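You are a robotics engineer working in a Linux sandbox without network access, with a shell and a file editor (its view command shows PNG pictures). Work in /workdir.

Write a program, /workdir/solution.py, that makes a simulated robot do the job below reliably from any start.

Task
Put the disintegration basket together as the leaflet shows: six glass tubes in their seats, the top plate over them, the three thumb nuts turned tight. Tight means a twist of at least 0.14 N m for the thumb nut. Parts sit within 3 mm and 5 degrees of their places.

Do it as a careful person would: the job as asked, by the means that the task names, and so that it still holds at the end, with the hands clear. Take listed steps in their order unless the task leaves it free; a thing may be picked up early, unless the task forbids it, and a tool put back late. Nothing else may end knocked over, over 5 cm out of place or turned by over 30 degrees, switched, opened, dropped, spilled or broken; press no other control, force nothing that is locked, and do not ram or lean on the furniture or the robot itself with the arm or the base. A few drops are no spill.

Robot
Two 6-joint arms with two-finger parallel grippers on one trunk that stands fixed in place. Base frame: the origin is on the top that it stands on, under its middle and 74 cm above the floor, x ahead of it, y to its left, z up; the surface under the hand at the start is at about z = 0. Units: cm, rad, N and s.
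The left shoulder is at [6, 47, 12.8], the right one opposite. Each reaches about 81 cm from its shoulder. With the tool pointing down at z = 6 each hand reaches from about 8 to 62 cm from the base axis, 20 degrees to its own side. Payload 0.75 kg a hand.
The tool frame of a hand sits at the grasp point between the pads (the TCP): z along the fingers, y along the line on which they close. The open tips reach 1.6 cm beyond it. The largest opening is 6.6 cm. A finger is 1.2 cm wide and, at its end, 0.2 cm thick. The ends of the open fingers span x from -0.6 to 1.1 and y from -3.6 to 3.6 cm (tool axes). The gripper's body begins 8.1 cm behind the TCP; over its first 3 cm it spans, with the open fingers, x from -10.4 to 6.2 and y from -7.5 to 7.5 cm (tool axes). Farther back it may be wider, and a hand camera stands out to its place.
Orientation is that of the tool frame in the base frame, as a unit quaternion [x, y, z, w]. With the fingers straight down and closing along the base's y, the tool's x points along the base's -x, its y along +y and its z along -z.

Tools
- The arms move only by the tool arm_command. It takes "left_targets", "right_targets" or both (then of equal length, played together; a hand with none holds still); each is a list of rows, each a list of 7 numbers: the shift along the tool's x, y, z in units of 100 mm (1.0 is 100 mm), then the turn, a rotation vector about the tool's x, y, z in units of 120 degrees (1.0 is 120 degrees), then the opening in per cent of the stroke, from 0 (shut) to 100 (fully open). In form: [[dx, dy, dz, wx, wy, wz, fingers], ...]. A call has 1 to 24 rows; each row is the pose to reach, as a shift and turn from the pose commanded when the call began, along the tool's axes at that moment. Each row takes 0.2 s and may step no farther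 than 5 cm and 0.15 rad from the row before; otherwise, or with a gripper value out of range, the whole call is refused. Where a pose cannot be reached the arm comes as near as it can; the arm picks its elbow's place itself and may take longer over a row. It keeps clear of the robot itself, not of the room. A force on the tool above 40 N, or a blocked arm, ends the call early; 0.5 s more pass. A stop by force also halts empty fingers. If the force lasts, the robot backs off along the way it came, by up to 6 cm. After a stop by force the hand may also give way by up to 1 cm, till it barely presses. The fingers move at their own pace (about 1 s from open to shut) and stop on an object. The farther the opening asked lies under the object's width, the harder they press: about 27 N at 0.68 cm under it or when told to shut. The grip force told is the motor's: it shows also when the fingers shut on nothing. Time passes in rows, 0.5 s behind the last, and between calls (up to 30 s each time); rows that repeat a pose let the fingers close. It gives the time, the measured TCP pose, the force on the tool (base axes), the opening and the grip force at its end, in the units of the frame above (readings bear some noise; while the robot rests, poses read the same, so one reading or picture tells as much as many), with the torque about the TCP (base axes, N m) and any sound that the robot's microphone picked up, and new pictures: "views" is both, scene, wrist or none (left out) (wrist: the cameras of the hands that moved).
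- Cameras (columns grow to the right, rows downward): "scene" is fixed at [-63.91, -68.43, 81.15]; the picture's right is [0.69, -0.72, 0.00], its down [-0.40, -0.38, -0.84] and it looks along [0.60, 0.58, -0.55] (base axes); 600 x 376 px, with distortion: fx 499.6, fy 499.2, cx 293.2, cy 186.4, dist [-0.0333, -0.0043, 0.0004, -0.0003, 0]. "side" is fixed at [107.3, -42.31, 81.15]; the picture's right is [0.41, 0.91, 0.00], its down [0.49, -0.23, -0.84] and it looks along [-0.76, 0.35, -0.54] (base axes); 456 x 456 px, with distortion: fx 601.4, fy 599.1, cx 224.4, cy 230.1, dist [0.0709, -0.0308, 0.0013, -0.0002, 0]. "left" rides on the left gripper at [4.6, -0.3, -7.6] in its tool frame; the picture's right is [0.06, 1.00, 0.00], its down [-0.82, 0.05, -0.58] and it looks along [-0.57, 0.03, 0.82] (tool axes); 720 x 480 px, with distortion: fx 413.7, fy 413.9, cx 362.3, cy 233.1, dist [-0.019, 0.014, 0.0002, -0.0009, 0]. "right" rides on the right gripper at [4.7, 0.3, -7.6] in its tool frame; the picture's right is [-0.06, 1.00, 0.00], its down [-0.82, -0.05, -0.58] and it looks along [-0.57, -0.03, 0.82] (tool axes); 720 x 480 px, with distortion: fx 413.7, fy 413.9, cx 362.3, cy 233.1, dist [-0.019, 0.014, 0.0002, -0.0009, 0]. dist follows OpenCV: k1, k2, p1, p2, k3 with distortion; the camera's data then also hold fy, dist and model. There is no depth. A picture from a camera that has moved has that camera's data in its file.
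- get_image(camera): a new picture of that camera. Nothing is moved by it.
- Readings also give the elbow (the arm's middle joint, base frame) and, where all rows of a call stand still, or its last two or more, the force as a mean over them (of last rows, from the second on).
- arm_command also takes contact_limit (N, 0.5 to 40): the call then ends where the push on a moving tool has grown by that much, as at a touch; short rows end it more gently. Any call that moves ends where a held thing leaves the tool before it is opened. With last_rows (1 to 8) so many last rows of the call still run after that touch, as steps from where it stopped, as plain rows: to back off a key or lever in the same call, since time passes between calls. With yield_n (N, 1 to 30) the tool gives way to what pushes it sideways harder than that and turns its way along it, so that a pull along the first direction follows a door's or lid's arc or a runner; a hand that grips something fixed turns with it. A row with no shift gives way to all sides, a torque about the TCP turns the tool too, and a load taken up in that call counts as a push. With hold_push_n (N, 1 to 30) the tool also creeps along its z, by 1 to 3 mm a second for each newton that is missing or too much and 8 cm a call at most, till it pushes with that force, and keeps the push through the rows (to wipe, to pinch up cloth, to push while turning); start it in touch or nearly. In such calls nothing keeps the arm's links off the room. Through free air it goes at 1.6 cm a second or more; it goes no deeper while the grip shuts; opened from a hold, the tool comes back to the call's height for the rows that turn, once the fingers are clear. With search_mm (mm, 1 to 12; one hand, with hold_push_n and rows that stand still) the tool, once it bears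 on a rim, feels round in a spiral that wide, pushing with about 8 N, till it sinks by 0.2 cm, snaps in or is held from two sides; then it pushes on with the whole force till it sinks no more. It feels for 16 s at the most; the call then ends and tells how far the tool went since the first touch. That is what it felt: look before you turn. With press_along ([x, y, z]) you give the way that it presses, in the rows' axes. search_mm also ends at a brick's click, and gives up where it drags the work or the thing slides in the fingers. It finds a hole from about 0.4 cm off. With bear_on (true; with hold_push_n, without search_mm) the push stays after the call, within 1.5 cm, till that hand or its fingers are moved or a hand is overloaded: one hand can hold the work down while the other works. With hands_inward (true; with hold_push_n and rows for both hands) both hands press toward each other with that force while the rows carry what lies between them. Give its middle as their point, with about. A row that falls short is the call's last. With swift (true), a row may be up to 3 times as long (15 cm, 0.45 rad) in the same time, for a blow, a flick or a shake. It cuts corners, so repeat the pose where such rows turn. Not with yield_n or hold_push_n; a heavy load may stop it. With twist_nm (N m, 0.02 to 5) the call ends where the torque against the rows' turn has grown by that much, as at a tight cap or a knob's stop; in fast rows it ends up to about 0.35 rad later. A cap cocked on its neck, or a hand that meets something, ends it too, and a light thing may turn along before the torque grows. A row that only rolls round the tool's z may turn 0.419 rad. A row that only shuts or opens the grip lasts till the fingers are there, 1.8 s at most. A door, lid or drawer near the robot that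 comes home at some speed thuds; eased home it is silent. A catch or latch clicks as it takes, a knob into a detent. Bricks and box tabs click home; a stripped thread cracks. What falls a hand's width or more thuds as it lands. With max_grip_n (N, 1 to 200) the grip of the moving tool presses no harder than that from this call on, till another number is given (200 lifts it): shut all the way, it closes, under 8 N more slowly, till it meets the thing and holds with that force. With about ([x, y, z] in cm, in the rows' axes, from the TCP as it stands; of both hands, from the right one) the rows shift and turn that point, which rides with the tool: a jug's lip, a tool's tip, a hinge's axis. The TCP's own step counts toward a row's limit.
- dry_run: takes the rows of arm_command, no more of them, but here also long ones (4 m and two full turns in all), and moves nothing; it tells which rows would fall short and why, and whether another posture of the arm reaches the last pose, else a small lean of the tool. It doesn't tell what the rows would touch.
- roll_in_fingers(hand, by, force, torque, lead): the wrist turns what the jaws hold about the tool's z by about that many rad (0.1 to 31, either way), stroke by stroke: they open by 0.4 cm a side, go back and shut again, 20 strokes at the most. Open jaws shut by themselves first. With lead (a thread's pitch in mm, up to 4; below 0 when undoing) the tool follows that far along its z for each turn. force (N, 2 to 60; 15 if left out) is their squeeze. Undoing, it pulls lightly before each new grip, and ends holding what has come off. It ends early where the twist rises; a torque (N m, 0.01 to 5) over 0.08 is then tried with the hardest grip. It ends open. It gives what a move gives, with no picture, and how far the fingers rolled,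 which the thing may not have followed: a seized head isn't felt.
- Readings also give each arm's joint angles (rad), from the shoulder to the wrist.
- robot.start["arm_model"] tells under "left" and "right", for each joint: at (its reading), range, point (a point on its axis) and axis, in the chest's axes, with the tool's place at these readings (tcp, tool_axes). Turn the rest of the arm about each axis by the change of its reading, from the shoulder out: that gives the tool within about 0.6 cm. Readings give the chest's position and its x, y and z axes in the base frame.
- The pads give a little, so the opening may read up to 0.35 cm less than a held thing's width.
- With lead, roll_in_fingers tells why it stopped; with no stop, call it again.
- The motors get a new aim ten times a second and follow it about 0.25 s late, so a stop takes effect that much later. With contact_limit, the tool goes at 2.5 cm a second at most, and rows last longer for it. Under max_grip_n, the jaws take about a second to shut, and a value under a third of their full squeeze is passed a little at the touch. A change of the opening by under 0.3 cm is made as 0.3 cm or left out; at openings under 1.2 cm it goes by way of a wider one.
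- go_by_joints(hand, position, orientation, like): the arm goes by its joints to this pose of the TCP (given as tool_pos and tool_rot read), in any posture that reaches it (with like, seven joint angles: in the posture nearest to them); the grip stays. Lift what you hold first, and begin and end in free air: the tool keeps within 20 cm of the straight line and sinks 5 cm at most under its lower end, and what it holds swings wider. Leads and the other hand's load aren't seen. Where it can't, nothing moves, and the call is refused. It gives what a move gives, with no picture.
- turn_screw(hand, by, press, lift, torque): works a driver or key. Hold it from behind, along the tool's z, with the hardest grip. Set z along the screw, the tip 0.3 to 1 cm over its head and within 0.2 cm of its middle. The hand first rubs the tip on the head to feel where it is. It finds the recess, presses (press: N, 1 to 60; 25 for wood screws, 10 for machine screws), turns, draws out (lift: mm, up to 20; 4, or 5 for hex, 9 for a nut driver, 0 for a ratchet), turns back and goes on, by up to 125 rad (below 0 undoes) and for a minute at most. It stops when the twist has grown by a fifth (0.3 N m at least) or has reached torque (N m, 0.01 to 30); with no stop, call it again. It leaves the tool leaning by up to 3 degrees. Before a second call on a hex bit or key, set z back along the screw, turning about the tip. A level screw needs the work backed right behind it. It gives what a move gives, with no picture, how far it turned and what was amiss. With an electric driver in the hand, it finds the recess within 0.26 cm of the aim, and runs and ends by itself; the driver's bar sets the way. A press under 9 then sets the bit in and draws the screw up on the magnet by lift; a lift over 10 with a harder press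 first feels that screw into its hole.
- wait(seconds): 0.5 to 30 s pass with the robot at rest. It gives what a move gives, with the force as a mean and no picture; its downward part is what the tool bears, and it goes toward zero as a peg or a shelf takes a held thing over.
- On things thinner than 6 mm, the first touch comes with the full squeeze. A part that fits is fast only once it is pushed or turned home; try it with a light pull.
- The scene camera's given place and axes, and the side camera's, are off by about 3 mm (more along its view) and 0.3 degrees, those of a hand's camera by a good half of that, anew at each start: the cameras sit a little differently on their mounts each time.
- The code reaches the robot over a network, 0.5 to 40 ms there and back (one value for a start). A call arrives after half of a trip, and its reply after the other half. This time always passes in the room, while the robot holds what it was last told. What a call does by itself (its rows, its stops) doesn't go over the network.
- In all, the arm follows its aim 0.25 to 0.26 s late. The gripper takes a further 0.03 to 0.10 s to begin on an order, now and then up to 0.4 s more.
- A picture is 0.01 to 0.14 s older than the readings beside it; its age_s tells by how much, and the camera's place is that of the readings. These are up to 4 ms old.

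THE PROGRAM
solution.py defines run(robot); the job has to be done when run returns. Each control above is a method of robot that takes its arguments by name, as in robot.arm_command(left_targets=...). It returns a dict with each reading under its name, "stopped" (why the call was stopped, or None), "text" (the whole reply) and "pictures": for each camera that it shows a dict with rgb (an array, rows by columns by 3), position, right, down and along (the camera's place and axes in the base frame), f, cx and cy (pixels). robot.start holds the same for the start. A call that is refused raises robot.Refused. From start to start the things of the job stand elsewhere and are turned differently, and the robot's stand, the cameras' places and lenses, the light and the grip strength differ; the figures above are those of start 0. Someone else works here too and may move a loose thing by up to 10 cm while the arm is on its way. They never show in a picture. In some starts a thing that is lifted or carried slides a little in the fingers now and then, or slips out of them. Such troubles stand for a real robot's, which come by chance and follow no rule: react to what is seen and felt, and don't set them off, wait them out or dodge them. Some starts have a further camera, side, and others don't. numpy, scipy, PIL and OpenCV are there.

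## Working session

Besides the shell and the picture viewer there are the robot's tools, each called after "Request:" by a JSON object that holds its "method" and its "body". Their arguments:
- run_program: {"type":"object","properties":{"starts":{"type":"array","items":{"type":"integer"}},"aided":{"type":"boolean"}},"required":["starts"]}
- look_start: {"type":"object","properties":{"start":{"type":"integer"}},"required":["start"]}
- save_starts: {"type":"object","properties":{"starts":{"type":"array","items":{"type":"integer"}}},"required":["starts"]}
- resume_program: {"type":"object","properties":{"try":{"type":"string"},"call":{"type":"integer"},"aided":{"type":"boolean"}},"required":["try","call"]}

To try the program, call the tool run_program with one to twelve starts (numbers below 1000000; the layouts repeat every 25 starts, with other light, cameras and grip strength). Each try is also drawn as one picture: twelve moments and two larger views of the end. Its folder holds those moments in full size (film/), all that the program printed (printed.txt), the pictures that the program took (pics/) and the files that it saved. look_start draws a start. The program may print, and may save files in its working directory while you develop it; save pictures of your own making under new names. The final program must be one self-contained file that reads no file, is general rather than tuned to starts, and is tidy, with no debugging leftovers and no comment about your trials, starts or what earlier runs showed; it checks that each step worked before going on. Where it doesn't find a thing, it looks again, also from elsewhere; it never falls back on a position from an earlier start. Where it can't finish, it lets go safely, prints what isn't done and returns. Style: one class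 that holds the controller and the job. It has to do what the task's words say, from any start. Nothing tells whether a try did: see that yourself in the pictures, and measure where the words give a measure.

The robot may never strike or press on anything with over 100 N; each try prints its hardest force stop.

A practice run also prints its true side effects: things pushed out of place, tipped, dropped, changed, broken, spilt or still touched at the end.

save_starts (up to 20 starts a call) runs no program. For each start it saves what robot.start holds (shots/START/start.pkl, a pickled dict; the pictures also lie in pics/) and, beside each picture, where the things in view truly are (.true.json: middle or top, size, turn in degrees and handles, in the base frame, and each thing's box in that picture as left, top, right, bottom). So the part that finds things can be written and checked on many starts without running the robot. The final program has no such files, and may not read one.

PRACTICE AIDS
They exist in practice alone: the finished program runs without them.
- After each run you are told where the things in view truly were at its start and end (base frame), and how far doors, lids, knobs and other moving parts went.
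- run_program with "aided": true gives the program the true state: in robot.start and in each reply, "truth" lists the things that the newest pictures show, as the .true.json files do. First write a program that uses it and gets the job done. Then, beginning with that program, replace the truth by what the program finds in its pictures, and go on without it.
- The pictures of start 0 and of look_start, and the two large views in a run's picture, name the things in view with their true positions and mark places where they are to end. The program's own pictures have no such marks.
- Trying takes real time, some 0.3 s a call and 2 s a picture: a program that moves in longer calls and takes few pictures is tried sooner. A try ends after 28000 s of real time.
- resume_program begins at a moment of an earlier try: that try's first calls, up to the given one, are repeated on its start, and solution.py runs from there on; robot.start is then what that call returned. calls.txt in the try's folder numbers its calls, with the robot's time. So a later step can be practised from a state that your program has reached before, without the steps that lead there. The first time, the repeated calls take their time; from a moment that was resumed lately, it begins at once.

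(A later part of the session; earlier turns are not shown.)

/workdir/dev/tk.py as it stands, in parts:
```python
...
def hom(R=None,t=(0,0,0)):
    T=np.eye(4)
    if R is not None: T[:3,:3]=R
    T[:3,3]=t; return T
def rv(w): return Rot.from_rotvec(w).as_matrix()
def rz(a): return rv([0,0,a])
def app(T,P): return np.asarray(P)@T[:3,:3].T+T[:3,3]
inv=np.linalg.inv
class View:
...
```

```bash
cd /workdir; cat > /tmp/d.py <<'E'
import sys,time; sys.path.insert(0,'dev')
from tk import *
from scipy.optimize import least_squares
out,g=pickle.load(open('/tmp/fit2.pkl','rb'))
np.set_printoptions(precision=2,suppress=True,linewidth=200,sign=' ',floatmode='fixed')
IDX=[0,1,3,4,5,6]
def fk(m,q):
    T=np.eye(4); ax=[];pt=[]
    for k,i in enumerate(IDX):
        a=np.array(m['axis'][i]);a/=np.linalg.norm(a);p=np.array(m['point'][i])+[0,0,12.8]
        ax.append(T[:3,:3]@a); pt.append(app(T,p))
        R=rv(a*(q[k]-m['at'][i])); T=T@hom(R,p-R@p)
    return T,np.array(ax),np.array(pt)
def grav(m,q):
    T,ax,pt=fk(m,q); tcp=app(T,np.array(m['tcp'])+[0,0,12.8])
    ms=[((pt[1]+pt[2])/2*.6+.4*pt[2],0.8,1),((pt[2]+pt[4])/2,0.7,2),(pt[4]*.5+tcp*.5,0.9,4)]
    return np.array([sum(mm*np.cross(c-pt[j],[0,0,-.0981])@ax[j] for c,mm,l in ms if j<=l) for j in range(6)])
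def lg(T): return np.r_[Rot.from_matrix(T[:3,:3]).as_rotvec(),T[:3,3]]
for s in out:
  mdl=pickle.load(open(f'runs/005_start{s}/log.pkl','rb'))['model']
  for h in ('right','left'):
    rs=[r for r in out[s] if r['e']['h']==h and r['info']['inl']>.6]
    for i,r in enumerate(rs):
        r['q']=np.array(r['e']['r'][h+'_joint angles'])[IDX]; r['T']=View(r['e']['pic']).T; r['A']=inv(fk(mdl[h],r['q'])[0])@r['T']; r['tau']=grav(mdl[h],r['q'])
        r['dir']=np.sign(r['q']-rs[i-1]['q']) if i else np.zeros(6)
        r['S']=np.linalg.cholesky(inv(inv(r['info']['H'])*1+np.diag([.001]*3+[.01]*3)**2)).T
    for mode in (0,1,2):
      def err(x):
        o=[]
        for r in rs:
            d=x[:6]+x[20:26]*r['tau']*(mode>0)+x[26:32]*r['dir']*(mode>1)
            C=fk(mdl[h],r['q']+d)[0]@r['A']@hom(rv(x[6:9]),x[9:12])
            y=x[12:16] if 'plate' in r['e']['tag'] else x[16:20]
            F=r['F']@hom(rz(y[3]),y[:3])
            o.append(lg(inv(r['M'])@inv(C)@F))
        return np.array(o)
      pr=np.r_[[.05]*6,[.003]*3,[.2]*3,[.05,.05,.1,.01]*2,[.02]*6,[.01]*6]
      f=least_squares(lambda x:np.r_[np.concatenate([r['S']@e for r,e in zip(rs,err(x))]),x/pr*3],np.zeros(32),x_scale=pr,max_nfev=8)
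      e=err(f.x); x=f.x
      print(s,h[0],mode,'rms deg',np.degrees(e[:,:3].std(0)),'mm',10*e[:,3:].std(0),'off',np.degrees(x[:6]),*(['k',np.degrees(x[20:26])] if mode else []),*(['\n        b',np.degrees(x[26:32]),'cam',np.degrees(x[6:9]),x[9:12],'z',x[[14,18]]] if mode>1 else []))
E
python3 /tmp/d.py
```

```text
2 r 0 rms deg [ 0.15  0.14  0.22] mm [ 0.45  0.45  0.26] off [ 1.59  0.50 -0.18 -2.97 -1.03  2.34]
2 r 1 rms deg [ 0.16  0.15  0.23] mm [ 0.43  0.43  0.32] off [ 1.58 -0.07 -0.06 -2.93 -0.89  2.36] k [-0.00  0.04 -0.01  0.96  0.37  0.00]
2 r 2 rms deg [ 0.15  0.13  0.23] mm [ 0.32  0.37  0.34] off [ 1.58 -0.14  0.17 -2.94 -0.79  2.26] k [-0.00  0.05 -0.09  0.83  0.59  0.00] 
        b [ 0.03 -0.02 -0.03 -0.04 -0.03  0.01] cam [-0.03  0.04  0.02] [ 0.19  0.00 -0.10] z [-0.04  0.03]
2 l 0 rms deg [ 0.10  0.22  0.12] mm [ 0.41  0.36  0.26] off [ 0.98 -0.34  0.48 -0.03 -2.44 -0.70]
2 l 1 rms deg [ 0.11  0.19  0.11] mm [ 0.42  0.35  0.24] off [ 0.96 -0.82 -0.06 -0.01 -2.29 -0.77] k [-0.00  0.05  0.16  0.64  0.17  0.00]
2 l 2 rms deg [ 0.10  0.17  0.12] mm [ 0.39  0.28  0.21] off [ 0.96 -0.93  0.24 -0.03 -2.19 -0.70] k [ 0.00  0.06  0.06  0.59  0.47  0.00] 
        b [ 0.02 -0.02 -0.01 -0.03  0.00  0.01] cam [ 0.01 -0.04 -0.02] [-0.01  0.04  0.04] z [-0.00 -0.03]
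3 r 0 rms deg [ 0.20  0.14  0.21] mm [ 0.19  0.22  0.27] off [ 0.49 -0.19  0.37 -0.58 -0.73 -2.50]
3 r 1 rms deg [ 0.20  0.13  0.21] mm [ 0.20  0.22  0.28] off [ 0.48 -0.25  0.42 -0.57 -0.67 -2.50] k [ 0.00  0.00 -0.02  0.19 -0.03  0.00]
3 r 2 rms deg [ 0.20  0.13  0.21] mm [ 0.19  0.20  0.26] off [ 0.48 -0.23  0.56 -0.57 -0.63 -2.49] k [-0.00 -0.00 -0.06  0.15  0.06  0.00] 
        b [ 0.01  0.01 -0.01 -0.01 -0.00  0.01] cam [ 0.11  0.19  0.12] [-0.02 -0.19  0.01] z [-0.06  0.07]
3 l 0 rms deg [ 0.11  0.11  0.09] mm [ 0.30  0.26  0.33] off [ 1.76  0.87 -0.34 -3.49 -1.27 -0.86]
3 l 1 rms deg [ 0.10  0.11  0.09] mm [ 0.33  0.29  0.32] off [ 1.78  0.96 -1.15 -3.52 -1.26 -0.86] k [ 0.00  0.00  0.19 -0.10  0.02  0.00]
3 l 2 rms deg [ 0.11  0.11  0.09] mm [ 0.32  0.28  0.34] off [ 1.78  0.84 -1.14 -3.54 -1.26 -0.81] k [ 0.00  0.01  0.20 -0.18  0.11  0.00] 
        b [ 0.02 -0.03 -0.03 -0.01 -0.02 -0.00] cam [-0.18  0.00  0.02] [-0.18  0.01 -0.03] z [-0.00  0.02]
13 r 0 rms deg [ 0.18  0.13  0.18] mm [ 0.27  0.28  0.37] off [-0.25 -0.21  0.21  1.26 -0.47  3.80]
13 r 1 rms deg [ 0.27  0.13  0.18] mm [ 0.25  0.31  0.38] off [-0.28 -0.79 -0.04  1.29 -0.45  3.78] k [-0.00  0.06  0.12  0.61  0.11  0.00]
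13 r 2 rms deg [ 0.27  0.13  0.17] mm [ 0.23  0.29  0.37] off [-0.28 -0.79  0.11  1.29 -0.41  3.79] k [-0.00  0.06  0.07  0.58  0.22  0.00] 
        b [ 0.01  0.01  0.00 -0.01  0.01 -0.02] cam [-0.07 -0.02  0.00] [ 0.12  0.05  0.01] z [-0.04  0.09]
13 l 0 rms deg [ 0.07  0.08  0.08] mm [ 0.24  0.19  0.27] off [-2.39 -0.13  0.13  4.62  1.96  0.73]
13 l 1 rms deg [ 0.07  0.08  0.09] mm [ 0.25  0.20  0.29] off [-2.44 -0.58  0.50  4.67  2.04  0.72] k [-0.00  0.03 -0.07  0.56  0.31  0.00]
13 l 2 rms deg [ 0.07  0.08  0.09] mm [ 0.19  0.20  0.29] off [-2.44 -0.66  0.50  4.66  2.00  0.77] k [-0.00  0.03 -0.05  0.45  0.28  0.00] 
        b [ 0.02 -0.00  0.01 -0.00  0.01  0.07] cam [-0.01 -0.07 -0.07] [ 0.16 -0.04 -0.09] z [-0.00  0.00]
18 r 0 rms deg [ 0.13  0.15  0.35] mm [ 0.41  0.30  0.40] off [ 0.85  0.29 -0.04 -1.58 -0.73  0.08]
18 r 1 rms deg [ 0.13  0.14  0.35] mm [ 0.40  0.30  0.40] off [ 0.84  0.41  0.01 -1.57 -0.59  0.08] k [ 0.00 -0.02 -0.05  0.33  0.12  0.00]
18 r 2 rms deg [ 0.14  0.14  0.33] mm [ 0.32  0.28  0.40] off [ 0.84  0.45  0.28 -1.57 -0.49  0.10] k [-0.00 -0.03 -0.15  0.27  0.33  0.00] 
        b [ 0.02  0.02 -0.01 -0.03 -0.01 -0.02] cam [ 0.02  0.06  0.04] [ 0.09 -0.13  0.16] z [-0.08  0.09]
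18 l 0 rms deg [ 0.12  0.12  0.13] mm [ 0.45  0.45  0.31] off [ 1.08  0.59 -0.32 -1.56 -0.84  1.52]
18 l 1 rms deg [ 0.13  0.11  0.13] mm [ 0.43  0.42  0.23] off [ 1.07  0.45 -1.53 -1.55 -0.82  1.54] k [ 0.00  0.01  0.35  0.43 -0.41  0.00]
18 l 2 rms deg [ 0.13  0.12  0.14] mm [ 0.35  0.37  0.23] off [ 1.06  0.31 -1.01 -1.55 -0.76  1.60] k [ 0.00  0.01  0.21  0.28 -0.08  0.00] 
        b [ 0.04 -0.02 -0.02 -0.02 -0.00  0.02] cam [-0.09  0.02  0.02] [-0.13 -0.15  0.16] z [-0.00  0.04]
```

```bash
cd /workdir; cat > /tmp/e.py <<'E'
import sys,time; sys.path.insert(0,'dev')
from tk import *
np.set_printoptions(precision=3,suppress=True,linewidth=200,sign=' ',floatmode='fixed')
IDX=[0,1,3,4,5,6]
def fk(m,q):
    T=np.eye(4); ax=[];pt=[]
    for k,i in enumerate(IDX):
        a=np.array(m['axis'][i]);a/=np.linalg.norm(a);p=np.array(m['point'][i])+[0,0,12.8]
        ax.append(T[:3,:3]@a); pt.append(app(T,p))
        R=rv(a*(q[k]-m['at'][i])); T=T@hom(R,p-R@p)
    u,_,v=np.linalg.svd(np.array(m['tool_axes']).T)
    T=T@hom(u@v,np.array(m['tcp'])+[0,0,12.8]); ax=np.array(ax);pt=np.array(pt)
    return T,np.vstack([ax.T,np.cross(ax,T[:3,3]-pt).T]),ax,pt
def dif(A,B): return np.r_[Rot.from_matrix(A[:3,:3]@B[:3,:3].T).as_rotvec(),A[:3,3]-B[:3,3]]
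import matplotlib
E
sed -i '$d' /tmp/e.py; cat >> /tmp/e.py <<'E'
for s in (2,3,13,18):
  D=pickle.load(open(f'runs/005_start{s}/log.pkl','rb'))
  for h in ('right','left'):
    m=D['model'][h]; rows=[];fe=[]; prev=None; Xs=[]
    for e in D['log']:
        if e['h']!=h: continue
        r=e['r']; q=np.array(r[h+'_joint angles'])[IDX]; T,J,ax,pt=fk(m,q)
        Tr=hom(Rot.from_quat(r[h+'_tool_rot']).as_matrix(),r[h+'_tool_pos']); fe.append(dif(Tr,T))
        Xs.append(dif(inv(Tr)@View(e['pic']).T,np.eye(4)))
        Tc=hom(Rot.from_quat(e['q']).as_matrix(),e['p'])
        de=np.linalg.solve(J,dif(Tc,Tr))
        tau=J.T@np.r_[r[h+'_ft_torque'],np.array(r[h+'_contact_force'])/100]
        tcp=T[:3,3]
        ms=[((pt[1]+pt[2])/2*.6+.4*pt[2],0.8,1),((pt[2]+pt[4])/2,0.7,2),(pt[4]*.5+tcp*.5,0.9,4)]
        g=np.array([sum(mm*np.cross(c-pt[j],[0,0,-.0981])@ax[j] for c,mm,l in ms if j<=l) for j in range(6)])
        if prev is not None: rows.append(np.r_[de,tau,g,np.sign(q-prev)*(abs(q-prev)>.03)])
        prev=q
    A=np.array(rows); print(s,h,'fk err',np.mean(fe,0),np.std(fe,0),'X',np.mean(Xs,0))
    if s in(3,18):
     for j in range(6):
        X=np.c_[A[:,6+j],A[:,12+j],np.ones(len(A))]; c=np.linalg.lstsq(X,A[:,j],rcond=None)[0]
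        ok=A[:,18+j]!=0
        X2=np.c_[A[:,18+j],A[:,12+j],np.ones(len(A))][ok]; c2=np.linalg.lstsq(X2,A[ok,j],rcond=None)[0]
        print('  j',j,'mrad by tau,g,1',c*1e3,'res',(1e3*np.std(A[:,j]-X@c)).round(2),'| by dir,g,1',c2*1e3,'res',(1e3*np.std(A[ok,j]-X2@c2)).round(2))
E
python3 /tmp/e.py
```

```text
2 right fk err [ 0.000  0.000 -0.000 -0.006  0.007  0.001] [ 0.001  0.001  0.001  0.026  0.018  0.029] X [-0.470 -0.499  1.573  4.583  0.222 -7.573]
2 left fk err [ 0.000 -0.000  0.000  0.012  0.011  0.002] [ 0.001  0.001  0.001  0.025  0.019  0.034] X [-0.490 -0.460  1.459  4.659 -0.233 -7.658]
3 right fk err [ 0.000 -0.000  0.000  0.008  0.004  0.002] [ 0.001  0.001  0.001  0.027  0.018  0.030] X [-0.469 -0.499  1.574  4.607  0.171 -7.558]
  j 0 mrad by tau,g,1 [-3.400  0.000  0.430] res 3.53 | by dir,g,1 [ 3.417  0.000 -0.167] res 1.54
  j 1 mrad by tau,g,1 [  7.556  -1.002 -10.910] res 9.46 | by dir,g,1 [11.562 -2.686  0.944] res 2.63
  j 2 mrad by tau,g,1 [ -2.178   1.232 -12.082] res 2.57 | by dir,g,1 [ 7.869  0.525 -9.646] res 1.82
  j 3 mrad by tau,g,1 [ -5.066 -32.869  -0.411] res 3.36 | by dir,g,1 [  3.613 -14.884   0.075] res 2.35
  j 4 mrad by tau,g,1 [  1.626 -12.978   0.089] res 4.05 | by dir,g,1 [ 5.010 -5.205  0.050] res 2.53
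  j 5 mrad by tau,g,1 [ 3.518  0.000 -0.440] res 4.58 | by dir,g,1 [ 3.691  0.000 -0.046] res 2.79
3 left fk err [-0.000 -0.000  0.000  0.000 -0.001 -0.000] [ 0.001  0.001  0.001  0.035  0.020  0.030] X [-0.490 -0.461  1.461  4.640 -0.215 -7.673]
  j 0 mrad by tau,g,1 [-1.616  0.000  0.063] res 2.65 | by dir,g,1 [ 2.518  0.000  0.049] res 1.25
  j 1 mrad by tau,g,1 [ 10.846  -2.632 -10.290] res 11.32 | by dir,g,1 [15.263 -2.942  2.615] res 2.31
  j 2 mrad by tau,g,1 [ -1.535  19.736 -79.119] res 4.08 | by dir,g,1 [  6.710  15.772 -64.667] res 3.66
  j 3 mrad by tau,g,1 [ -1.129 -34.607  -1.606] res 2.7 | by dir,g,1 [  1.953 -26.428  -1.194] res 2.98
  j 4 mrad by tau,g,1 [  0.606 -24.133  -0.054] res 3.36 | by dir,g,1 [  2.347 -19.778  -0.395] res 3.14
  j 5 mrad by tau,g,1 [-98.019   0.000  -0.428] res 4.07 | by dir,g,1 [ 3.598  0.000  0.216] res 3.32
13 right fk err [ 0.000 -0.000  0.000 -0.006  0.007  0.001] [ 0.001  0.001  0.001  0.024  0.025  0.030] X [-0.468 -0.496  1.576  4.555  0.292 -7.566]
13 left fk err [-0.000 -0.000 -0.000 -0.008 -0.004 -0.003] [ 0.001  0.001  0.001  0.028  0.025  0.038] X [-0.489 -0.464  1.460  4.697 -0.273 -7.665]
18 right fk err [-0.000 -0.000  0.000  0.003  0.005 -0.003] [ 0.001  0.001  0.001  0.028  0.021  0.027] X [-0.468 -0.498  1.575  4.752  0.273 -7.549]
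  j 0 mrad by tau,g,1 [-0.193  0.000 -0.115] res 2.87 | by dir,g,1 [ 2.237  0.000 -0.326] res 1.82
  j 1 mrad by tau,g,1 [  7.572  -1.162 -11.230] res 11.02 | by dir,g,1 [12.884 -3.062  2.855] res 2.88
  j 2 mrad by tau,g,1 [ -2.164   1.614 -13.449] res 3.85 | by dir,g,1 [ 8.067  0.437 -8.987] res 3.48
  j 3 mrad by tau,g,1 [ -3.402 -34.337  -0.303] res 2.86 | by dir,g,1 [  2.592 -21.473   0.038] res 2.23
  j 4 mrad by tau,g,1 [  1.307 -11.011   0.460] res 4.45 | by dir,g,1 [ 4.556 -3.794  0.494] res 3.49
  j 5 mrad by tau,g,1 [-29.634   0.000  -0.424] res 6.09 | by dir,g,1 [ 5.162  0.000 -0.158] res 3.4
18 left fk err [-0.000 -0.000  0.000  0.018 -0.004  0.003] [ 0.001  0.001  0.001  0.031  0.025  0.030] X [-0.490 -0.462  1.460  4.589 -0.313 -7.666]
  j 0 mrad by tau,g,1 [-0.888  0.000  0.001] res 2.79 | by dir,g,1 [ 2.366  0.000  0.192] res 1.55
  j 1 mrad by tau,g,1 [10.158 -2.683 -7.989] res 8.85 | by dir,g,1 [14.705 -3.970  9.051] res 2.25
  j 2 mrad by tau,g,1 [ -1.857   0.974 -10.739] res 3.41 | by dir,g,1 [ 9.225 -4.727 10.222] res 2.89
  j 3 mrad by tau,g,1 [ -7.182 -28.961  -0.063] res 2.7 | by dir,g,1 [  2.668 -16.888   0.513] res 2.61
  j 4 mrad by tau,g,1 [ 0.779 -8.192 -0.830] res 3.62 | by dir,g,1 [ 3.085 -2.640 -1.242] res 3.48
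  j 5 mrad by tau,g,1 [-73.228   0.000  -1.022] res 4.63 | by dir,g,1 [ 4.367  0.000 -1.053] res 2.79
```

```bash
cd /workdir; cat > dev/kin.py <<'E'
from tk import *
IDX=[0,1,3,4,5,6]
def fk(m,q):
    T=np.eye(4); ax=[];pt=[]
    for k,i in enumerate(IDX):
        a=np.array(m['axis'][i]);a/=np.linalg.norm(a);p=np.array(m['point'][i])+[0,0,12.8]
        ax.append(T[:3,:3]@a); pt.append(app(T,p))
        R=rv(a*(q[k]-m['at'][i])); T=T@hom(R,p-R@p)
    u,_,v=np.linalg.svd(np.array(m['tool_axes']).T)
    T=T@hom(u@v,np.array(m['tcp'])+[0,0,12.8]); ax=np.array(ax);pt=np.array(pt)
    return T,np.vstack([ax.T,np.cross(ax,T[:3,3]-pt).T]),ax,pt
def dif(A,B): return np.r_[Rot.from_matrix(A[:3,:3]@B[:3,:3].T).as_rotvec(),A[:3,3]-B[:3,3]]
def ik(m,T,q):
    q=np.array(q,float)
    for i in range(20):
        A,J,_,_=fk(m,q); d=np.linalg.solve(J,dif(T,A)); q+=d
        if abs(d).max()<1e-6: break
    return q
def down(yaw,pitch=0.,roll=0.):
    return (Rot.from_euler('z',yaw,degrees=True)*Rot.from_quat([0,1,0,0])*Rot.from_euler('y',pitch,degrees=True)*Rot.from_euler('x',roll,degrees=True)).as_matrix()
def read(r,h): return hom(Rot.from_quat(r[h+'_tool_rot']).as_matrix(),r[h+'_tool_pos'])
def row(C,T,f):
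    D=inv(C)@T
    return [float(x) for x in (*(D[:3,3]/10),*(Rot.from_matrix(D[:3,:3]).as_rotvec()/np.radians(120)),f)]
E
cat > solution.py <<'E'
import sys; sys.path.insert(0,'/workdir/dev')
from kin import *
np.set_printoptions(precision=1,suppress=True,linewidth=200,sign=' ',floatmode='fixed')
def run(robot):
    h='left'; m=robot.start['arm_model'][h]
    robot.go_by_joints(hand='right',position=[20,-32,24],orientation=list(Rot.from_matrix(down(50)).as_quat()))
    C=hom(down(-70),[20,2,17])
    r=robot.go_by_joints(hand=h,position=list(C[:3,3]),orientation=list(Rot.from_matrix(C[:3,:3]).as_quat()))
    q0=ik(m,C,np.array(r[h+'_joint angles'])[IDX]); qc=q0.copy()
    def show(tag,r):
        q=ik(m,read(r,h),q0); J=fk(m,q)[1]; tau=J.T@np.r_[r[h+'_ft_torque'],np.array(r[h+'_contact_force'])/100]
        print(tag,'cmd',(qc-q0)*1e3,'q',(np.array(r[h+'_joint angles'])[IDX]-q0)*1e3,'tau',tau,r['clock'])
    show('go',r)
    show('wait',robot.wait(seconds=2))
    def mv(dq,n=1,tag='',**k):
        nonlocal C,qc
        rows=[row(C,fk(m,qc+dq*(i+1)/n)[0],100) for i in range(n)]
        qc=qc+dq; C=fk(m,qc)[0]
        show(tag,robot.arm_command(left_targets=rows,**k))
    e=np.ones(6)*1e-3
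    for k in range(6): mv(6*e)
    show('wait',robot.wait(seconds=3))
    for k in range(12): mv(-4*e)
    for k in range(3): mv(30*e,1,'30/1')
    for k in range(3): mv(-30*e,6,'30/6')
    mv(100*e,2,'100/2'); mv(-100*e,2,'100/2'); mv(0*e,2,'0')
    mv(60*e,10,'cl',contact_limit=10); mv(-60*e,10,'cl',contact_limit=10)
E
```

```text
(no output)
```

Request:
{"method": "run_program", "body": {"starts": [3]}}

```text
start 3: the program crashed; ended at 30 s after 29 calls; force stops 0; side effects: none; picture: runs/006_start3/film.png
truly, at the start (base frame, cm): basket frame middle [19.6, -3.2, 4.6], turned 69.0 degrees; basket tube middle [9.2, 33.1, 3.9], turned -176.0 degrees; basket tube middle [13.9, 28.8, 4.7], turned -149.0 degrees; basket tube middle [13.5, 15.1, 3.9], turned 3.0 degrees; basket tube middle [21.7, 14.9, 3.9], turned 108.0 degrees; basket tube middle [18.2, 21.9, 4.7], turned -73.0 degrees; basket tube middle [12.3, 20.0, 4.7], turned 2.0 degrees; basket top plate middle [18.6, -21.1, 3.2], turned -83.0 degrees; thumb nut middle [9.0, -28.6, 1.4], turned 36.0 degrees; thumb nut middle [9.6, -17.4, 1.4], turned -44.0 degrees; thumb nut middle [19.3, -34.7, 1.4], turned -52.0 degrees; basket leaflet middle [43.8, 1.7, 13.3], turned -104.0 degrees; basket tube holder middle [18.0, 27.2, 1.0], turned -91.0 degrees; top plate holder middle [15.3, -26.0, 0.4], turned -91.0 degrees
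truly, at the end (base frame, cm): basket frame middle [19.6, -3.2, 4.6], turned 69.0 degrees; basket tube middle [9.2, 33.1, 3.9], turned -176.0 degrees; basket tube middle [13.9, 28.8, 4.7], turned -149.0 degrees; basket tube middle [13.5, 15.1, 3.9], turned 3.0 degrees; basket tube middle [21.7, 14.9, 3.9], turned 108.0 degrees; basket tube middle [18.2, 21.9, 4.7], turned -73.0 degrees; basket tube middle [12.3, 20.0, 4.7], turned 2.0 degrees; basket top plate middle [18.6, -21.1, 3.2], turned -83.0 degrees; thumb nut middle [9.0, -28.6, 1.4], turned 36.0 degrees; thumb nut middle [9.6, -17.4, 1.4], turned -44.0 degrees; thumb nut middle [19.3, -34.7, 1.4], turned -52.0 degrees; basket leaflet middle [43.8, 1.7, 13.3], turned -104.0 degrees; top plate holder middle [15.3, -26.0, 0.4], turned -91.0 degrees; basket tube holder middle [18.0, 27.2, 1.0], turned -91.0 degrees
.0] 16.5
 cmd [ 16.0  16.0  16.0  16.0  16.0  16.0] q [ 18.7  40.4  26.6  19.0  16.8  18.4] tau [-0.2  1.3  0.4  0.0 -0.1  0.1] 17.2
 cmd [ 12.0  12.0  12.0  12.0  12.0  12.0] q [ 15.7  40.4  22.6  14.0  14.8  14.4] tau [ 0.2  1.7  0.2  0.2 -0.6  0.1] 17.9
 cmd [ 8.0  8.0  8.0  8.0  8.0  8.0] q [  9.7  40.4  15.6   9.0   5.8   9.4] tau [ 0.4  1.4 -0.7  0.3 -1.5  0.0] 18.9
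 cmd [ 4.0  4.0  4.0  4.0  4.0  4.0] q [  8.7  38.4  10.6   3.0  11.8   5.4] tau [-0.2  2.1  0.4  0.0 -0.8  0.0] 19.6
 cmd [ 0.0  0.0  0.0 -0.0  0.0 -0.0] q [  2.7  35.4  10.6   2.0   2.8   0.4] tau [ 0.0  2.1 -0.7  0.1 -1.5  0.0] 20.3
 cmd [-4.0 -4.0 -4.0 -4.0 -4.0 -4.0] q [-2.3 35.4  3.6  0.0  2.8 -2.6] tau [ 0.4  2.7  0.5  0.3 -1.0  0.1] 21.0
 cmd [-8.0 -8.0 -8.0 -8.0 -8.0 -8.0] q [-5.3 26.4  1.6 -3.0 -9.2 -6.6] tau [ 0.5  1.2 -1.9  0.3 -2.0  0.0] 21.8
 cmd [-12.0 -12.0 -12.0 -12.0 -12.0 -12.0] q [ -7.3  24.4  -3.4 -12.0  -9.2  -8.6] tau [-0.1  2.3  0.2  0.1 -1.1  0.1] 22.5
30/1 cmd [ 18.0  18.0  18.0  18.0  18.0  18.0] q [ 18.7  24.4  15.6  12.0  14.8  14.4] tau [-0.2 -1.6 -0.9 -0.2 -0.0 -0.1] 23.2
30/1 cmd [ 48.0  48.0  48.0  48.0  48.0  48.0] q [ 44.7  54.4  47.6  45.0  46.8  42.4] tau [-0.3 -1.3 -0.4 -0.3  0.2 -0.0] 23.9
30/1 cmd [ 78.0  78.0  78.0  78.0  78.0  78.0] q [ 77.7  80.4  82.6  73.0  72.8  77.4] tau [-0.2 -1.4 -0.9 -0.2 -0.0 -0.0] 24.6
30/6 cmd [ 48.0  48.0  48.0  48.0  48.0  48.0] q [ 51.7  82.4  59.6  51.0  51.8  51.4] tau [ 0.0  2.1  0.2  0.1 -0.9  0.0] 26.4
30/6 cmd [ 18.0  18.0  18.0  18.0  18.0  18.0] q [ 22.7  56.4  29.6  17.0  23.8  21.4] tau [ 0.1  2.7  0.4  0.1 -0.9 -0.0] 28.1
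30/6 cmd [-12.0 -12.0 -12.0 -12.0 -12.0 -12.0] q [-11.3  22.4   0.6  -9.0  -9.2 -11.6] tau [-0.3  2.3 -0.3  0.0 -1.3  0.0] 29.8
Traceback (most recent call last):
  File "solution.py", line 26, in run
    mv(100*e,2,'100/2'); mv(-100*e,2,'100/2'); mv(0*e,2,'0')
    ~~^^^^^^^^^^^^^^^^^
  File "solution.py", line 19, in mv
    show(tag,robot.arm_command(left_targets=rows,**k))
             ~~~~~~~~~~~~~~~~~^^^^^^^^^^^^^^^^^^^^^^^
Refused: row 1 steps farther than a row can; nothing moved
```

```bash
cd /workdir; cat runs/006_start3/printed.txt | sed 's/  */ /g'
```

```text
go cmd [ 0.0 0.0 0.0 0.0 0.0 0.0] q [-0.3 3.4 17.6 2.0 2.8 2.4] tau [-0.4 0.5 3.6 -0.2 2.9 0.0] 3.1
wait cmd [ 0.0 0.0 0.0 0.0 0.0 0.0] q [-2.3 5.4 13.6 3.0 2.8 2.4] tau [-0.2 0.7 3.7 -0.1 2.8 0.0] 5.6
 cmd [ 6.0 6.0 6.0 6.0 6.0 6.0] q [ 1.7 10.4 13.6 7.0 2.8 4.4] tau [ 0.1 -0.2 1.5 -0.1 1.2 -0.0] 6.4
 cmd [ 12.0 12.0 12.0 12.0 12.0 12.0] q [ 8.7 15.4 13.6 10.0 9.8 11.4] tau [-0.3 -1.8 -1.0 -0.2 -0.0 -0.0] 7.1
 cmd [ 18.0 18.0 18.0 18.0 18.0 18.0] q [ 13.7 24.4 19.6 17.0 16.8 16.4] tau [-0.0 -1.3 -0.1 -0.1 0.4 -0.0] 7.8
 cmd [ 24.0 24.0 24.0 24.0 24.0 24.0] q [ 20.7 28.4 31.6 23.0 18.8 21.4] tau [-0.1 -1.4 -1.2 -0.1 -0.1 -0.0] 8.5
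 cmd [ 30.0 30.0 30.0 30.0 30.0 30.0] q [ 27.7 33.4 34.6 26.0 25.8 28.4] tau [-0.1 -1.6 -1.4 -0.2 -0.2 -0.0] 9.2
 cmd [ 36.0 36.0 36.0 36.0 36.0 36.0] q [ 32.7 38.4 41.6 33.0 28.8 32.4] tau [ 0.3 -1.6 -0.4 -0.0 0.3 -0.0] 10.0
wait cmd [ 36.0 36.0 36.0 36.0 36.0 36.0] q [ 32.7 38.4 43.6 33.0 28.8 32.4] tau [-0.1 -1.1 -0.0 -0.2 0.4 -0.0] 13.5
 cmd [ 32.0 32.0 32.0 32.0 32.0 32.0] q [ 32.7 40.4 43.6 33.0 30.8 32.4] tau [ 0.3 -0.5 0.0 0.2 0.4 -0.0] 14.2
 cmd [ 28.0 28.0 28.0 28.0 28.0 28.0] q [ 32.7 40.4 40.6 28.0 30.8 32.4] tau [ 0.0 1.5 3.7 0.1 2.2 -0.0] 15.0
 cmd [ 24.0 24.0 24.0 24.0 24.0 24.0] q [ 27.7 40.4 38.6 26.0 25.8 28.4] tau [ 0.3 1.6 2.6 0.2 1.5 0.0] 15.8
 cmd [ 20.0 20.0 20.0 20.0 20.0 20.0] q [ 22.7 40.4 29.6 24.0 23.8 21.4] tau [ 0.0 0.9 0.5 0.1 0.1 0.0] 16.5
 cmd [ 16.0 16.0 16.0 16.0 16.0 16.0] q [ 18.7 40.4 26.6 19.0 16.8 18.4] tau [-0.2 1.3 0.4 0.0 -0.1 0.1] 17.2
 cmd [ 12.0 12.0 12.0 12.0 12.0 12.0] q [ 15.7 40.4 22.6 14.0 14.8 14.4] tau [ 0.2 1.7 0.2 0.2 -0.6 0.1] 17.9
 cmd [ 8.0 8.0 8.0 8.0 8.0 8.0] q [ 9.7 40.4 15.6 9.0 5.8 9.4] tau [ 0.4 1.4 -0.7 0.3 -1.5 0.0] 18.9
 cmd [ 4.0 4.0 4.0 4.0 4.0 4.0] q [ 8.7 38.4 10.6 3.0 11.8 5.4] tau [-0.2 2.1 0.4 0.0 -0.8 0.0] 19.6
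 cmd [ 0.0 0.0 0.0 -0.0 0.0 -0.0] q [ 2.7 35.4 10.6 2.0 2.8 0.4] tau [ 0.0 2.1 -0.7 0.1 -1.5 0.0] 20.3
 cmd [-4.0 -4.0 -4.0 -4.0 -4.0 -4.0] q [-2.3 35.4 3.6 0.0 2.8 -2.6] tau [ 0.4 2.7 0.5 0.3 -1.0 0.1] 21.0
 cmd [-8.0 -8.0 -8.0 -8.0 -8.0 -8.0] q [-5.3 26.4 1.6 -3.0 -9.2 -6.6] tau [ 0.5 1.2 -1.9 0.3 -2.0 0.0] 21.8
 cmd [-12.0 -12.0 -12.0 -12.0 -12.0 -12.0] q [ -7.3 24.4 -3.4 -12.0 -9.2 -8.6] tau [-0.1 2.3 0.2 0.1 -1.1 0.1] 22.5
30/1 cmd [ 18.0 18.0 18.0 18.0 18.0 18.0] q [ 18.7 24.4 15.6 12.0 14.8 14.4] tau [-0.2 -1.6 -0.9 -0.2 -0.0 -0.1] 23.2
30/1 cmd [ 48.0 48.0 48.0 48.0 48.0 48.0] q [ 44.7 54.4 47.6 45.0 46.8 42.4] tau [-0.3 -1.3 -0.4 -0.3 0.2 -0.0] 23.9
30/1 cmd [ 78.0 78.0 78.0 78.0 78.0 78.0] q [ 77.7 80.4 82.6 73.0 72.8 77.4] tau [-0.2 -1.4 -0.9 -0.2 -0.0 -0.0] 24.6
30/6 cmd [ 48.0 48.0 48.0 48.0 48.0 48.0] q [ 51.7 82.4 59.6 51.0 51.8 51.4] tau [ 0.0 2.1 0.2 0.1 -0.9 0.0] 26.4
30/6 cmd [ 18.0 18.0 18.0 18.0 18.0 18.0] q [ 22.7 56.4 29.6 17.0 23.8 21.4] tau [ 0.1 2.7 0.4 0.1 -0.9 -0.0] 28.1
30/6 cmd [-12.0 -12.0 -12.0 -12.0 -12.0 -12.0] q [-11.3 22.4 0.6 -9.0 -9.2 -11.6] tau [-0.3 2.3 -0.3 0.0 -1.3 0.0] 29.8
Traceback (most recent call last):
 File "solution.py", line 26, in run
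 mv(100*e,2,'100/2'); mv(-100*e,2,'100/2'); mv(0*e,2,'0')
 ~~^^^^^^^^^^^^^^^^^
 File "solution.py", line 19, in mv
 show(tag,robot.arm_command(left_targets=rows,**k))
 ~~~~~~~~~~~~~~~~~^^^^^^^^^^^^^^^^^^^^^^^
Refused: row 1 steps farther than a row can; nothing moved
```

```bash
cd /workdir; python3 - <<'E'
s=open('solution.py').read()
a=s.index("    for k in range(6): mv(6*e)")
s=s[:a]+'''    mv(30*e,6)
    for k in range(5): mv(0*e,1,'zero')
    for k in range(8): mv(1*e,1,'1/1')
    for k in range(6): mv(6*e,12,'6/12')
    for k in range(6): mv(-10*e,6,'cl',contact_limit=20)
    for k in range(4): show('wait',robot.wait(seconds=1))
    for k in range(6): mv(-1*e,1,'-1')
'''
s=s.replace("""print(tag,'cmd',(qc-q0)*1e3,'q',(np.array(r[h+'_joint angles'])[IDX]-q0)*1e3,'tau',tau,r['clock'])""","""open('out.txt','a').write(' '.join(map(str,(tag,round((qc-q0)[0]*1e3),'q',(np.array(r[h+'_joint angles'])[IDX]-qc)*1e3,'mm',10*(np.array(r[h+'_tool_pos'])-C[:3,3]),'tau',tau,r['clock'])))+'\\n')""")
open('solution.py','w').write(s)
E
```

```text
(no output)
```

Request:
{"method": "run_program", "body": {"starts": [3], "aided": true}}

```text
start 3: the program ran to its end; ended at 55 s after 39 calls; force stops 0; side effects: none; picture: runs/007_start3/film.png
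truly, at the start (base frame, cm): basket frame middle [19.6, -3.2, 4.6], turned 69.0 degrees; basket tube middle [9.2, 33.1, 3.9], turned -176.0 degrees; basket tube middle [13.9, 28.8, 4.7], turned -149.0 degrees; basket tube middle [13.5, 15.1, 3.9], turned 3.0 degrees; basket tube middle [21.7, 14.9, 3.9], turned 108.0 degrees; basket tube middle [18.2, 21.9, 4.7], turned -73.0 degrees; basket tube middle [12.3, 20.0, 4.7], turned 2.0 degrees; basket top plate middle [18.6, -21.1, 3.2], turned -83.0 degrees; thumb nut middle [9.0, -28.6, 1.4], turned 36.0 degrees; thumb nut middle [9.6, -17.4, 1.4], turned -44.0 degrees; thumb nut middle [19.3, -34.7, 1.4], turned -52.0 degrees; basket leaflet middle [43.8, 1.7, 13.3], turned -104.0 degrees; basket tube holder middle [18.0, 27.2, 1.0], turned -91.0 degrees; top plate holder middle [15.3, -26.0, 0.4], turned -91.0 degrees
truly, at the end (base frame, cm): basket frame middle [19.6, -3.2, 4.6], turned 69.0 degrees; basket tube middle [9.2, 33.1, 3.9], turned -176.0 degrees; basket tube middle [13.9, 28.8, 4.7], turned -149.0 degrees; basket tube middle [13.5, 15.1, 3.9], turned 3.0 degrees; basket tube middle [21.7, 14.9, 3.9], turned 108.0 degrees; basket tube middle [18.2, 21.9, 4.7], turned -73.0 degrees; basket tube middle [12.3, 20.0, 4.7], turned 2.0 degrees; basket top plate middle [18.6, -21.1, 3.2], turned -83.0 degrees; thumb nut middle [9.0, -28.6, 1.4], turned 36.0 degrees; thumb nut middle [9.6, -17.4, 1.4], turned -44.0 degrees; thumb nut middle [19.3, -34.7, 1.4], turned -52.0 degrees; top plate holder middle [15.3, -26.0, 0.4], turned -91.0 degrees; basket leaflet middle [43.8, 1.7, 13.3], turned -104.0 degrees; basket tube holder middle [18.0, 27.2, 1.0], turned -91.0 degrees
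```

```bash
cd /workdir; cat runs/007_start3/out.txt | sed 's/  */ /g'
```

```text
go 0 q [-0.3 3.4 17.6 2.0 2.8 2.4] mm [-1.2 3.8 -6.7] tau [-0.4 0.5 3.6 -0.2 2.9 0.0] 3.1
wait 0 q [-2.3 5.4 13.6 3.0 2.8 2.4] mm [-1.1 3.2 -6.3] tau [-0.2 0.7 3.7 -0.1 2.8 0.0] 5.6
 30 q [-2.3 3.4 6.6 -2.0 -6.2 0.4] mm [ 1.6 0.8 -3.8] tau [ 0.2 -0.3 1.4 -0.1 1.1 -0.0] 7.4
zero 30 q [-2.3 6.4 6.6 -2.0 -1.2 0.4] mm [ 1.0 1.4 -5.0] tau [-0.2 -0.2 2.1 -0.2 1.6 -0.0] 8.1
zero 30 q [-2.3 6.4 6.6 -2.0 -1.2 0.4] mm [ 1.0 1.4 -5.0] tau [ 0.0 -0.1 2.1 -0.1 1.6 -0.0] 8.8
zero 30 q [-2.3 6.4 6.6 -2.0 -1.2 0.4] mm [ 1.0 1.4 -5.1] tau [-0.2 -0.2 1.9 -0.2 1.5 -0.0] 9.5
zero 30 q [-2.3 6.4 6.6 -2.0 -1.2 0.4] mm [ 1.0 1.3 -5.2] tau [-0.1 0.0 1.6 -0.2 1.1 -0.0] 10.2
zero 30 q [-2.3 6.4 6.6 -2.0 -1.2 0.4] mm [ 0.9 1.3 -5.2] tau [ 0.0 -0.5 1.4 -0.1 1.2 -0.0] 11.0
1/1 31 q [-3.3 5.4 5.6 -3.0 -2.2 1.4] mm [ 1.6 1.1 -4.6] tau [-0.3 -0.9 0.1 -0.3 0.5 -0.0] 11.7
1/1 32 q [-2.3 6.4 8.6 -2.0 -5.2 0.4] mm [ 2.0 1.5 -5.1] tau [-0.4 -1.5 -1.8 -0.3 -0.4 -0.0] 12.4
1/1 33 q [-2.3 5.4 8.6 -3.0 -6.2 0.4] mm [ 1.5 1.1 -4.4] tau [ 0.0 -1.7 -1.7 -0.0 -0.3 -0.0] 13.1
1/1 34 q [-3.3 4.4 7.6 1.0 -3.2 -0.6] mm [ 1.0 1.1 -3.9] tau [ 0.1 -0.4 1.0 -0.1 0.8 0.0] 13.9
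1/1 35 q [-4.3 3.4 6.6 0.0 -4.2 -1.6] mm [ 1.7 0.9 -3.6] tau [-0.0 -0.8 0.4 -0.2 0.8 -0.0] 14.6
1/1 36 q [-5.3 7.4 7.6 -1.0 1.8 -0.6] mm [ 1.6 2.3 -5.3] tau [ 0.2 0.4 2.8 -0.0 1.9 0.0] 15.3
1/1 37 q [-4.3 6.4 6.6 -2.0 0.8 0.4] mm [ 1.4 2.0 -4.8] tau [ 0.3 -1.4 -0.3 0.1 0.7 -0.0] 16.0
1/1 38 q [-3.3 5.4 5.6 -3.0 -0.2 1.4] mm [ 1.4 1.6 -4.3] tau [-0.2 -1.3 -0.3 -0.1 0.7 -0.0] 16.8
6/12 44 q [-2.3 8.4 6.6 -2.0 0.8 0.4] mm [ 1.4 2.1 -5.7] tau [-0.2 0.0 2.1 -0.1 1.7 0.0] 19.7
6/12 50 q [-5.3 7.4 5.6 -1.0 -0.2 -2.6] mm [ 2.1 1.5 -5.1] tau [ 0.0 -0.0 2.0 -0.1 1.4 -0.0] 22.6
6/12 56 q [-4.3 7.4 5.6 0.0 -2.2 -1.6] mm [ 1.2 1.0 -4.6] tau [-0.2 -1.3 -0.9 -0.1 -0.1 -0.0] 25.5
6/12 62 q [-3.3 4.4 7.6 -1.0 -5.2 -2.6] mm [ 1.5 1.3 -4.4] tau [-0.2 -1.8 -1.5 -0.1 -0.0 -0.1] 28.5
6/12 68 q [-2.3 7.4 7.6 -2.0 -2.2 -1.6] mm [ 1.3 1.9 -4.8] tau [-0.3 -0.9 -0.4 -0.2 0.4 -0.0] 31.4
6/12 74 q [-3.3 8.4 11.6 -2.0 -0.2 -1.6] mm [ 1.1 3.2 -6.4] tau [-0.4 1.2 4.2 -0.4 2.5 -0.0] 34.3
cl 64 q [ 3.7 18.4 14.6 2.0 -4.2 4.4] mm [ -2.6 2.5 -11.8] tau [ 0.1 0.6 0.0 0.2 -0.2 0.0] 36.1
cl 54 q [ 1.7 28.4 17.6 2.0 -0.2 2.4] mm [ -2.1 3.7 -16.8] tau [-0.1 1.8 1.0 -0.2 0.0 0.0] 37.8
cl 44 q [ 4.7 36.4 13.6 1.0 2.8 5.4] mm [ -3.1 3.4 -19.9] tau [ 0.1 2.4 0.2 0.2 -1.0 0.0] 39.5
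cl 34 q [ 3.7 34.4 14.6 1.0 -0.2 3.4] mm [ -2.6 2.7 -19.7] tau [ 0.3 2.2 -0.3 0.2 -1.2 0.1] 41.2
cl 24 q [ 3.7 33.4 12.6 0.0 2.8 4.4] mm [ -2.2 2.6 -19.0] tau [ 0.1 2.2 -0.5 0.2 -1.3 -0.0] 43.0
cl 14 q [ 2.7 33.4 13.6 3.0 2.8 2.4] mm [ -2.6 2.2 -19.7] tau [ 0.1 2.6 0.9 0.2 -0.7 0.0] 44.7
wait 14 q [ 2.7 33.4 13.6 3.0 2.8 2.4] mm [ -2.7 2.0 -19.3] tau [-0.0 2.2 0.4 0.1 -0.8 -0.0] 46.2
wait 14 q [ 1.7 33.4 12.6 3.0 2.8 2.4] mm [ -2.3 2.1 -18.5] tau [ 0.1 2.1 0.4 0.1 -0.8 0.0] 47.8
wait 14 q [ 1.7 31.4 12.6 3.0 2.8 2.4] mm [ -2.2 1.9 -18.0] tau [-0.0 1.6 -0.2 0.1 -1.0 0.0] 49.3
wait 14 q [ 1.7 31.4 12.6 3.0 2.8 2.4] mm [ -2.5 1.7 -17.6] tau [ 0.0 1.3 -0.5 0.1 -1.1 -0.0] 50.8
-1 13 q [ 2.7 32.4 11.6 -1.0 1.8 1.4] mm [ -1.7 2.0 -17.9] tau [ 0.1 1.5 -1.5 0.1 -1.8 0.0] 51.5
-1 12 q [ 3.7 31.4 12.6 0.0 2.8 2.4] mm [ -2.2 2.1 -18.3] tau [-0.2 2.5 1.2 0.1 -0.4 -0.0] 52.2
-1 11 q [ 4.7 32.4 11.6 1.0 0.8 1.4] mm [ -2.4 1.4 -18.7] tau [ 0.5 2.1 -1.4 0.2 -2.1 0.0] 53.0
-1 10 q [ 1.7 33.4 12.6 2.0 1.8 1.4] mm [ -1.9 2.0 -19.4] tau [ 0.1 2.3 0.1 0.0 -1.1 -0.0] 53.7
-1 9 q [ 2.7 29.4 13.6 3.0 0.8 0.4] mm [ -2.4 1.9 -18.0] tau [ 0.1 0.9 -2.2 0.0 -2.2 0.0] 54.4
-1 8 q [ 1.7 30.4 14.6 4.0 1.8 1.4] mm [ -2.6 2.0 -18.5] tau [-0.1 3.0 1.6 -0.0 -0.2 0.0] 55.1
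```

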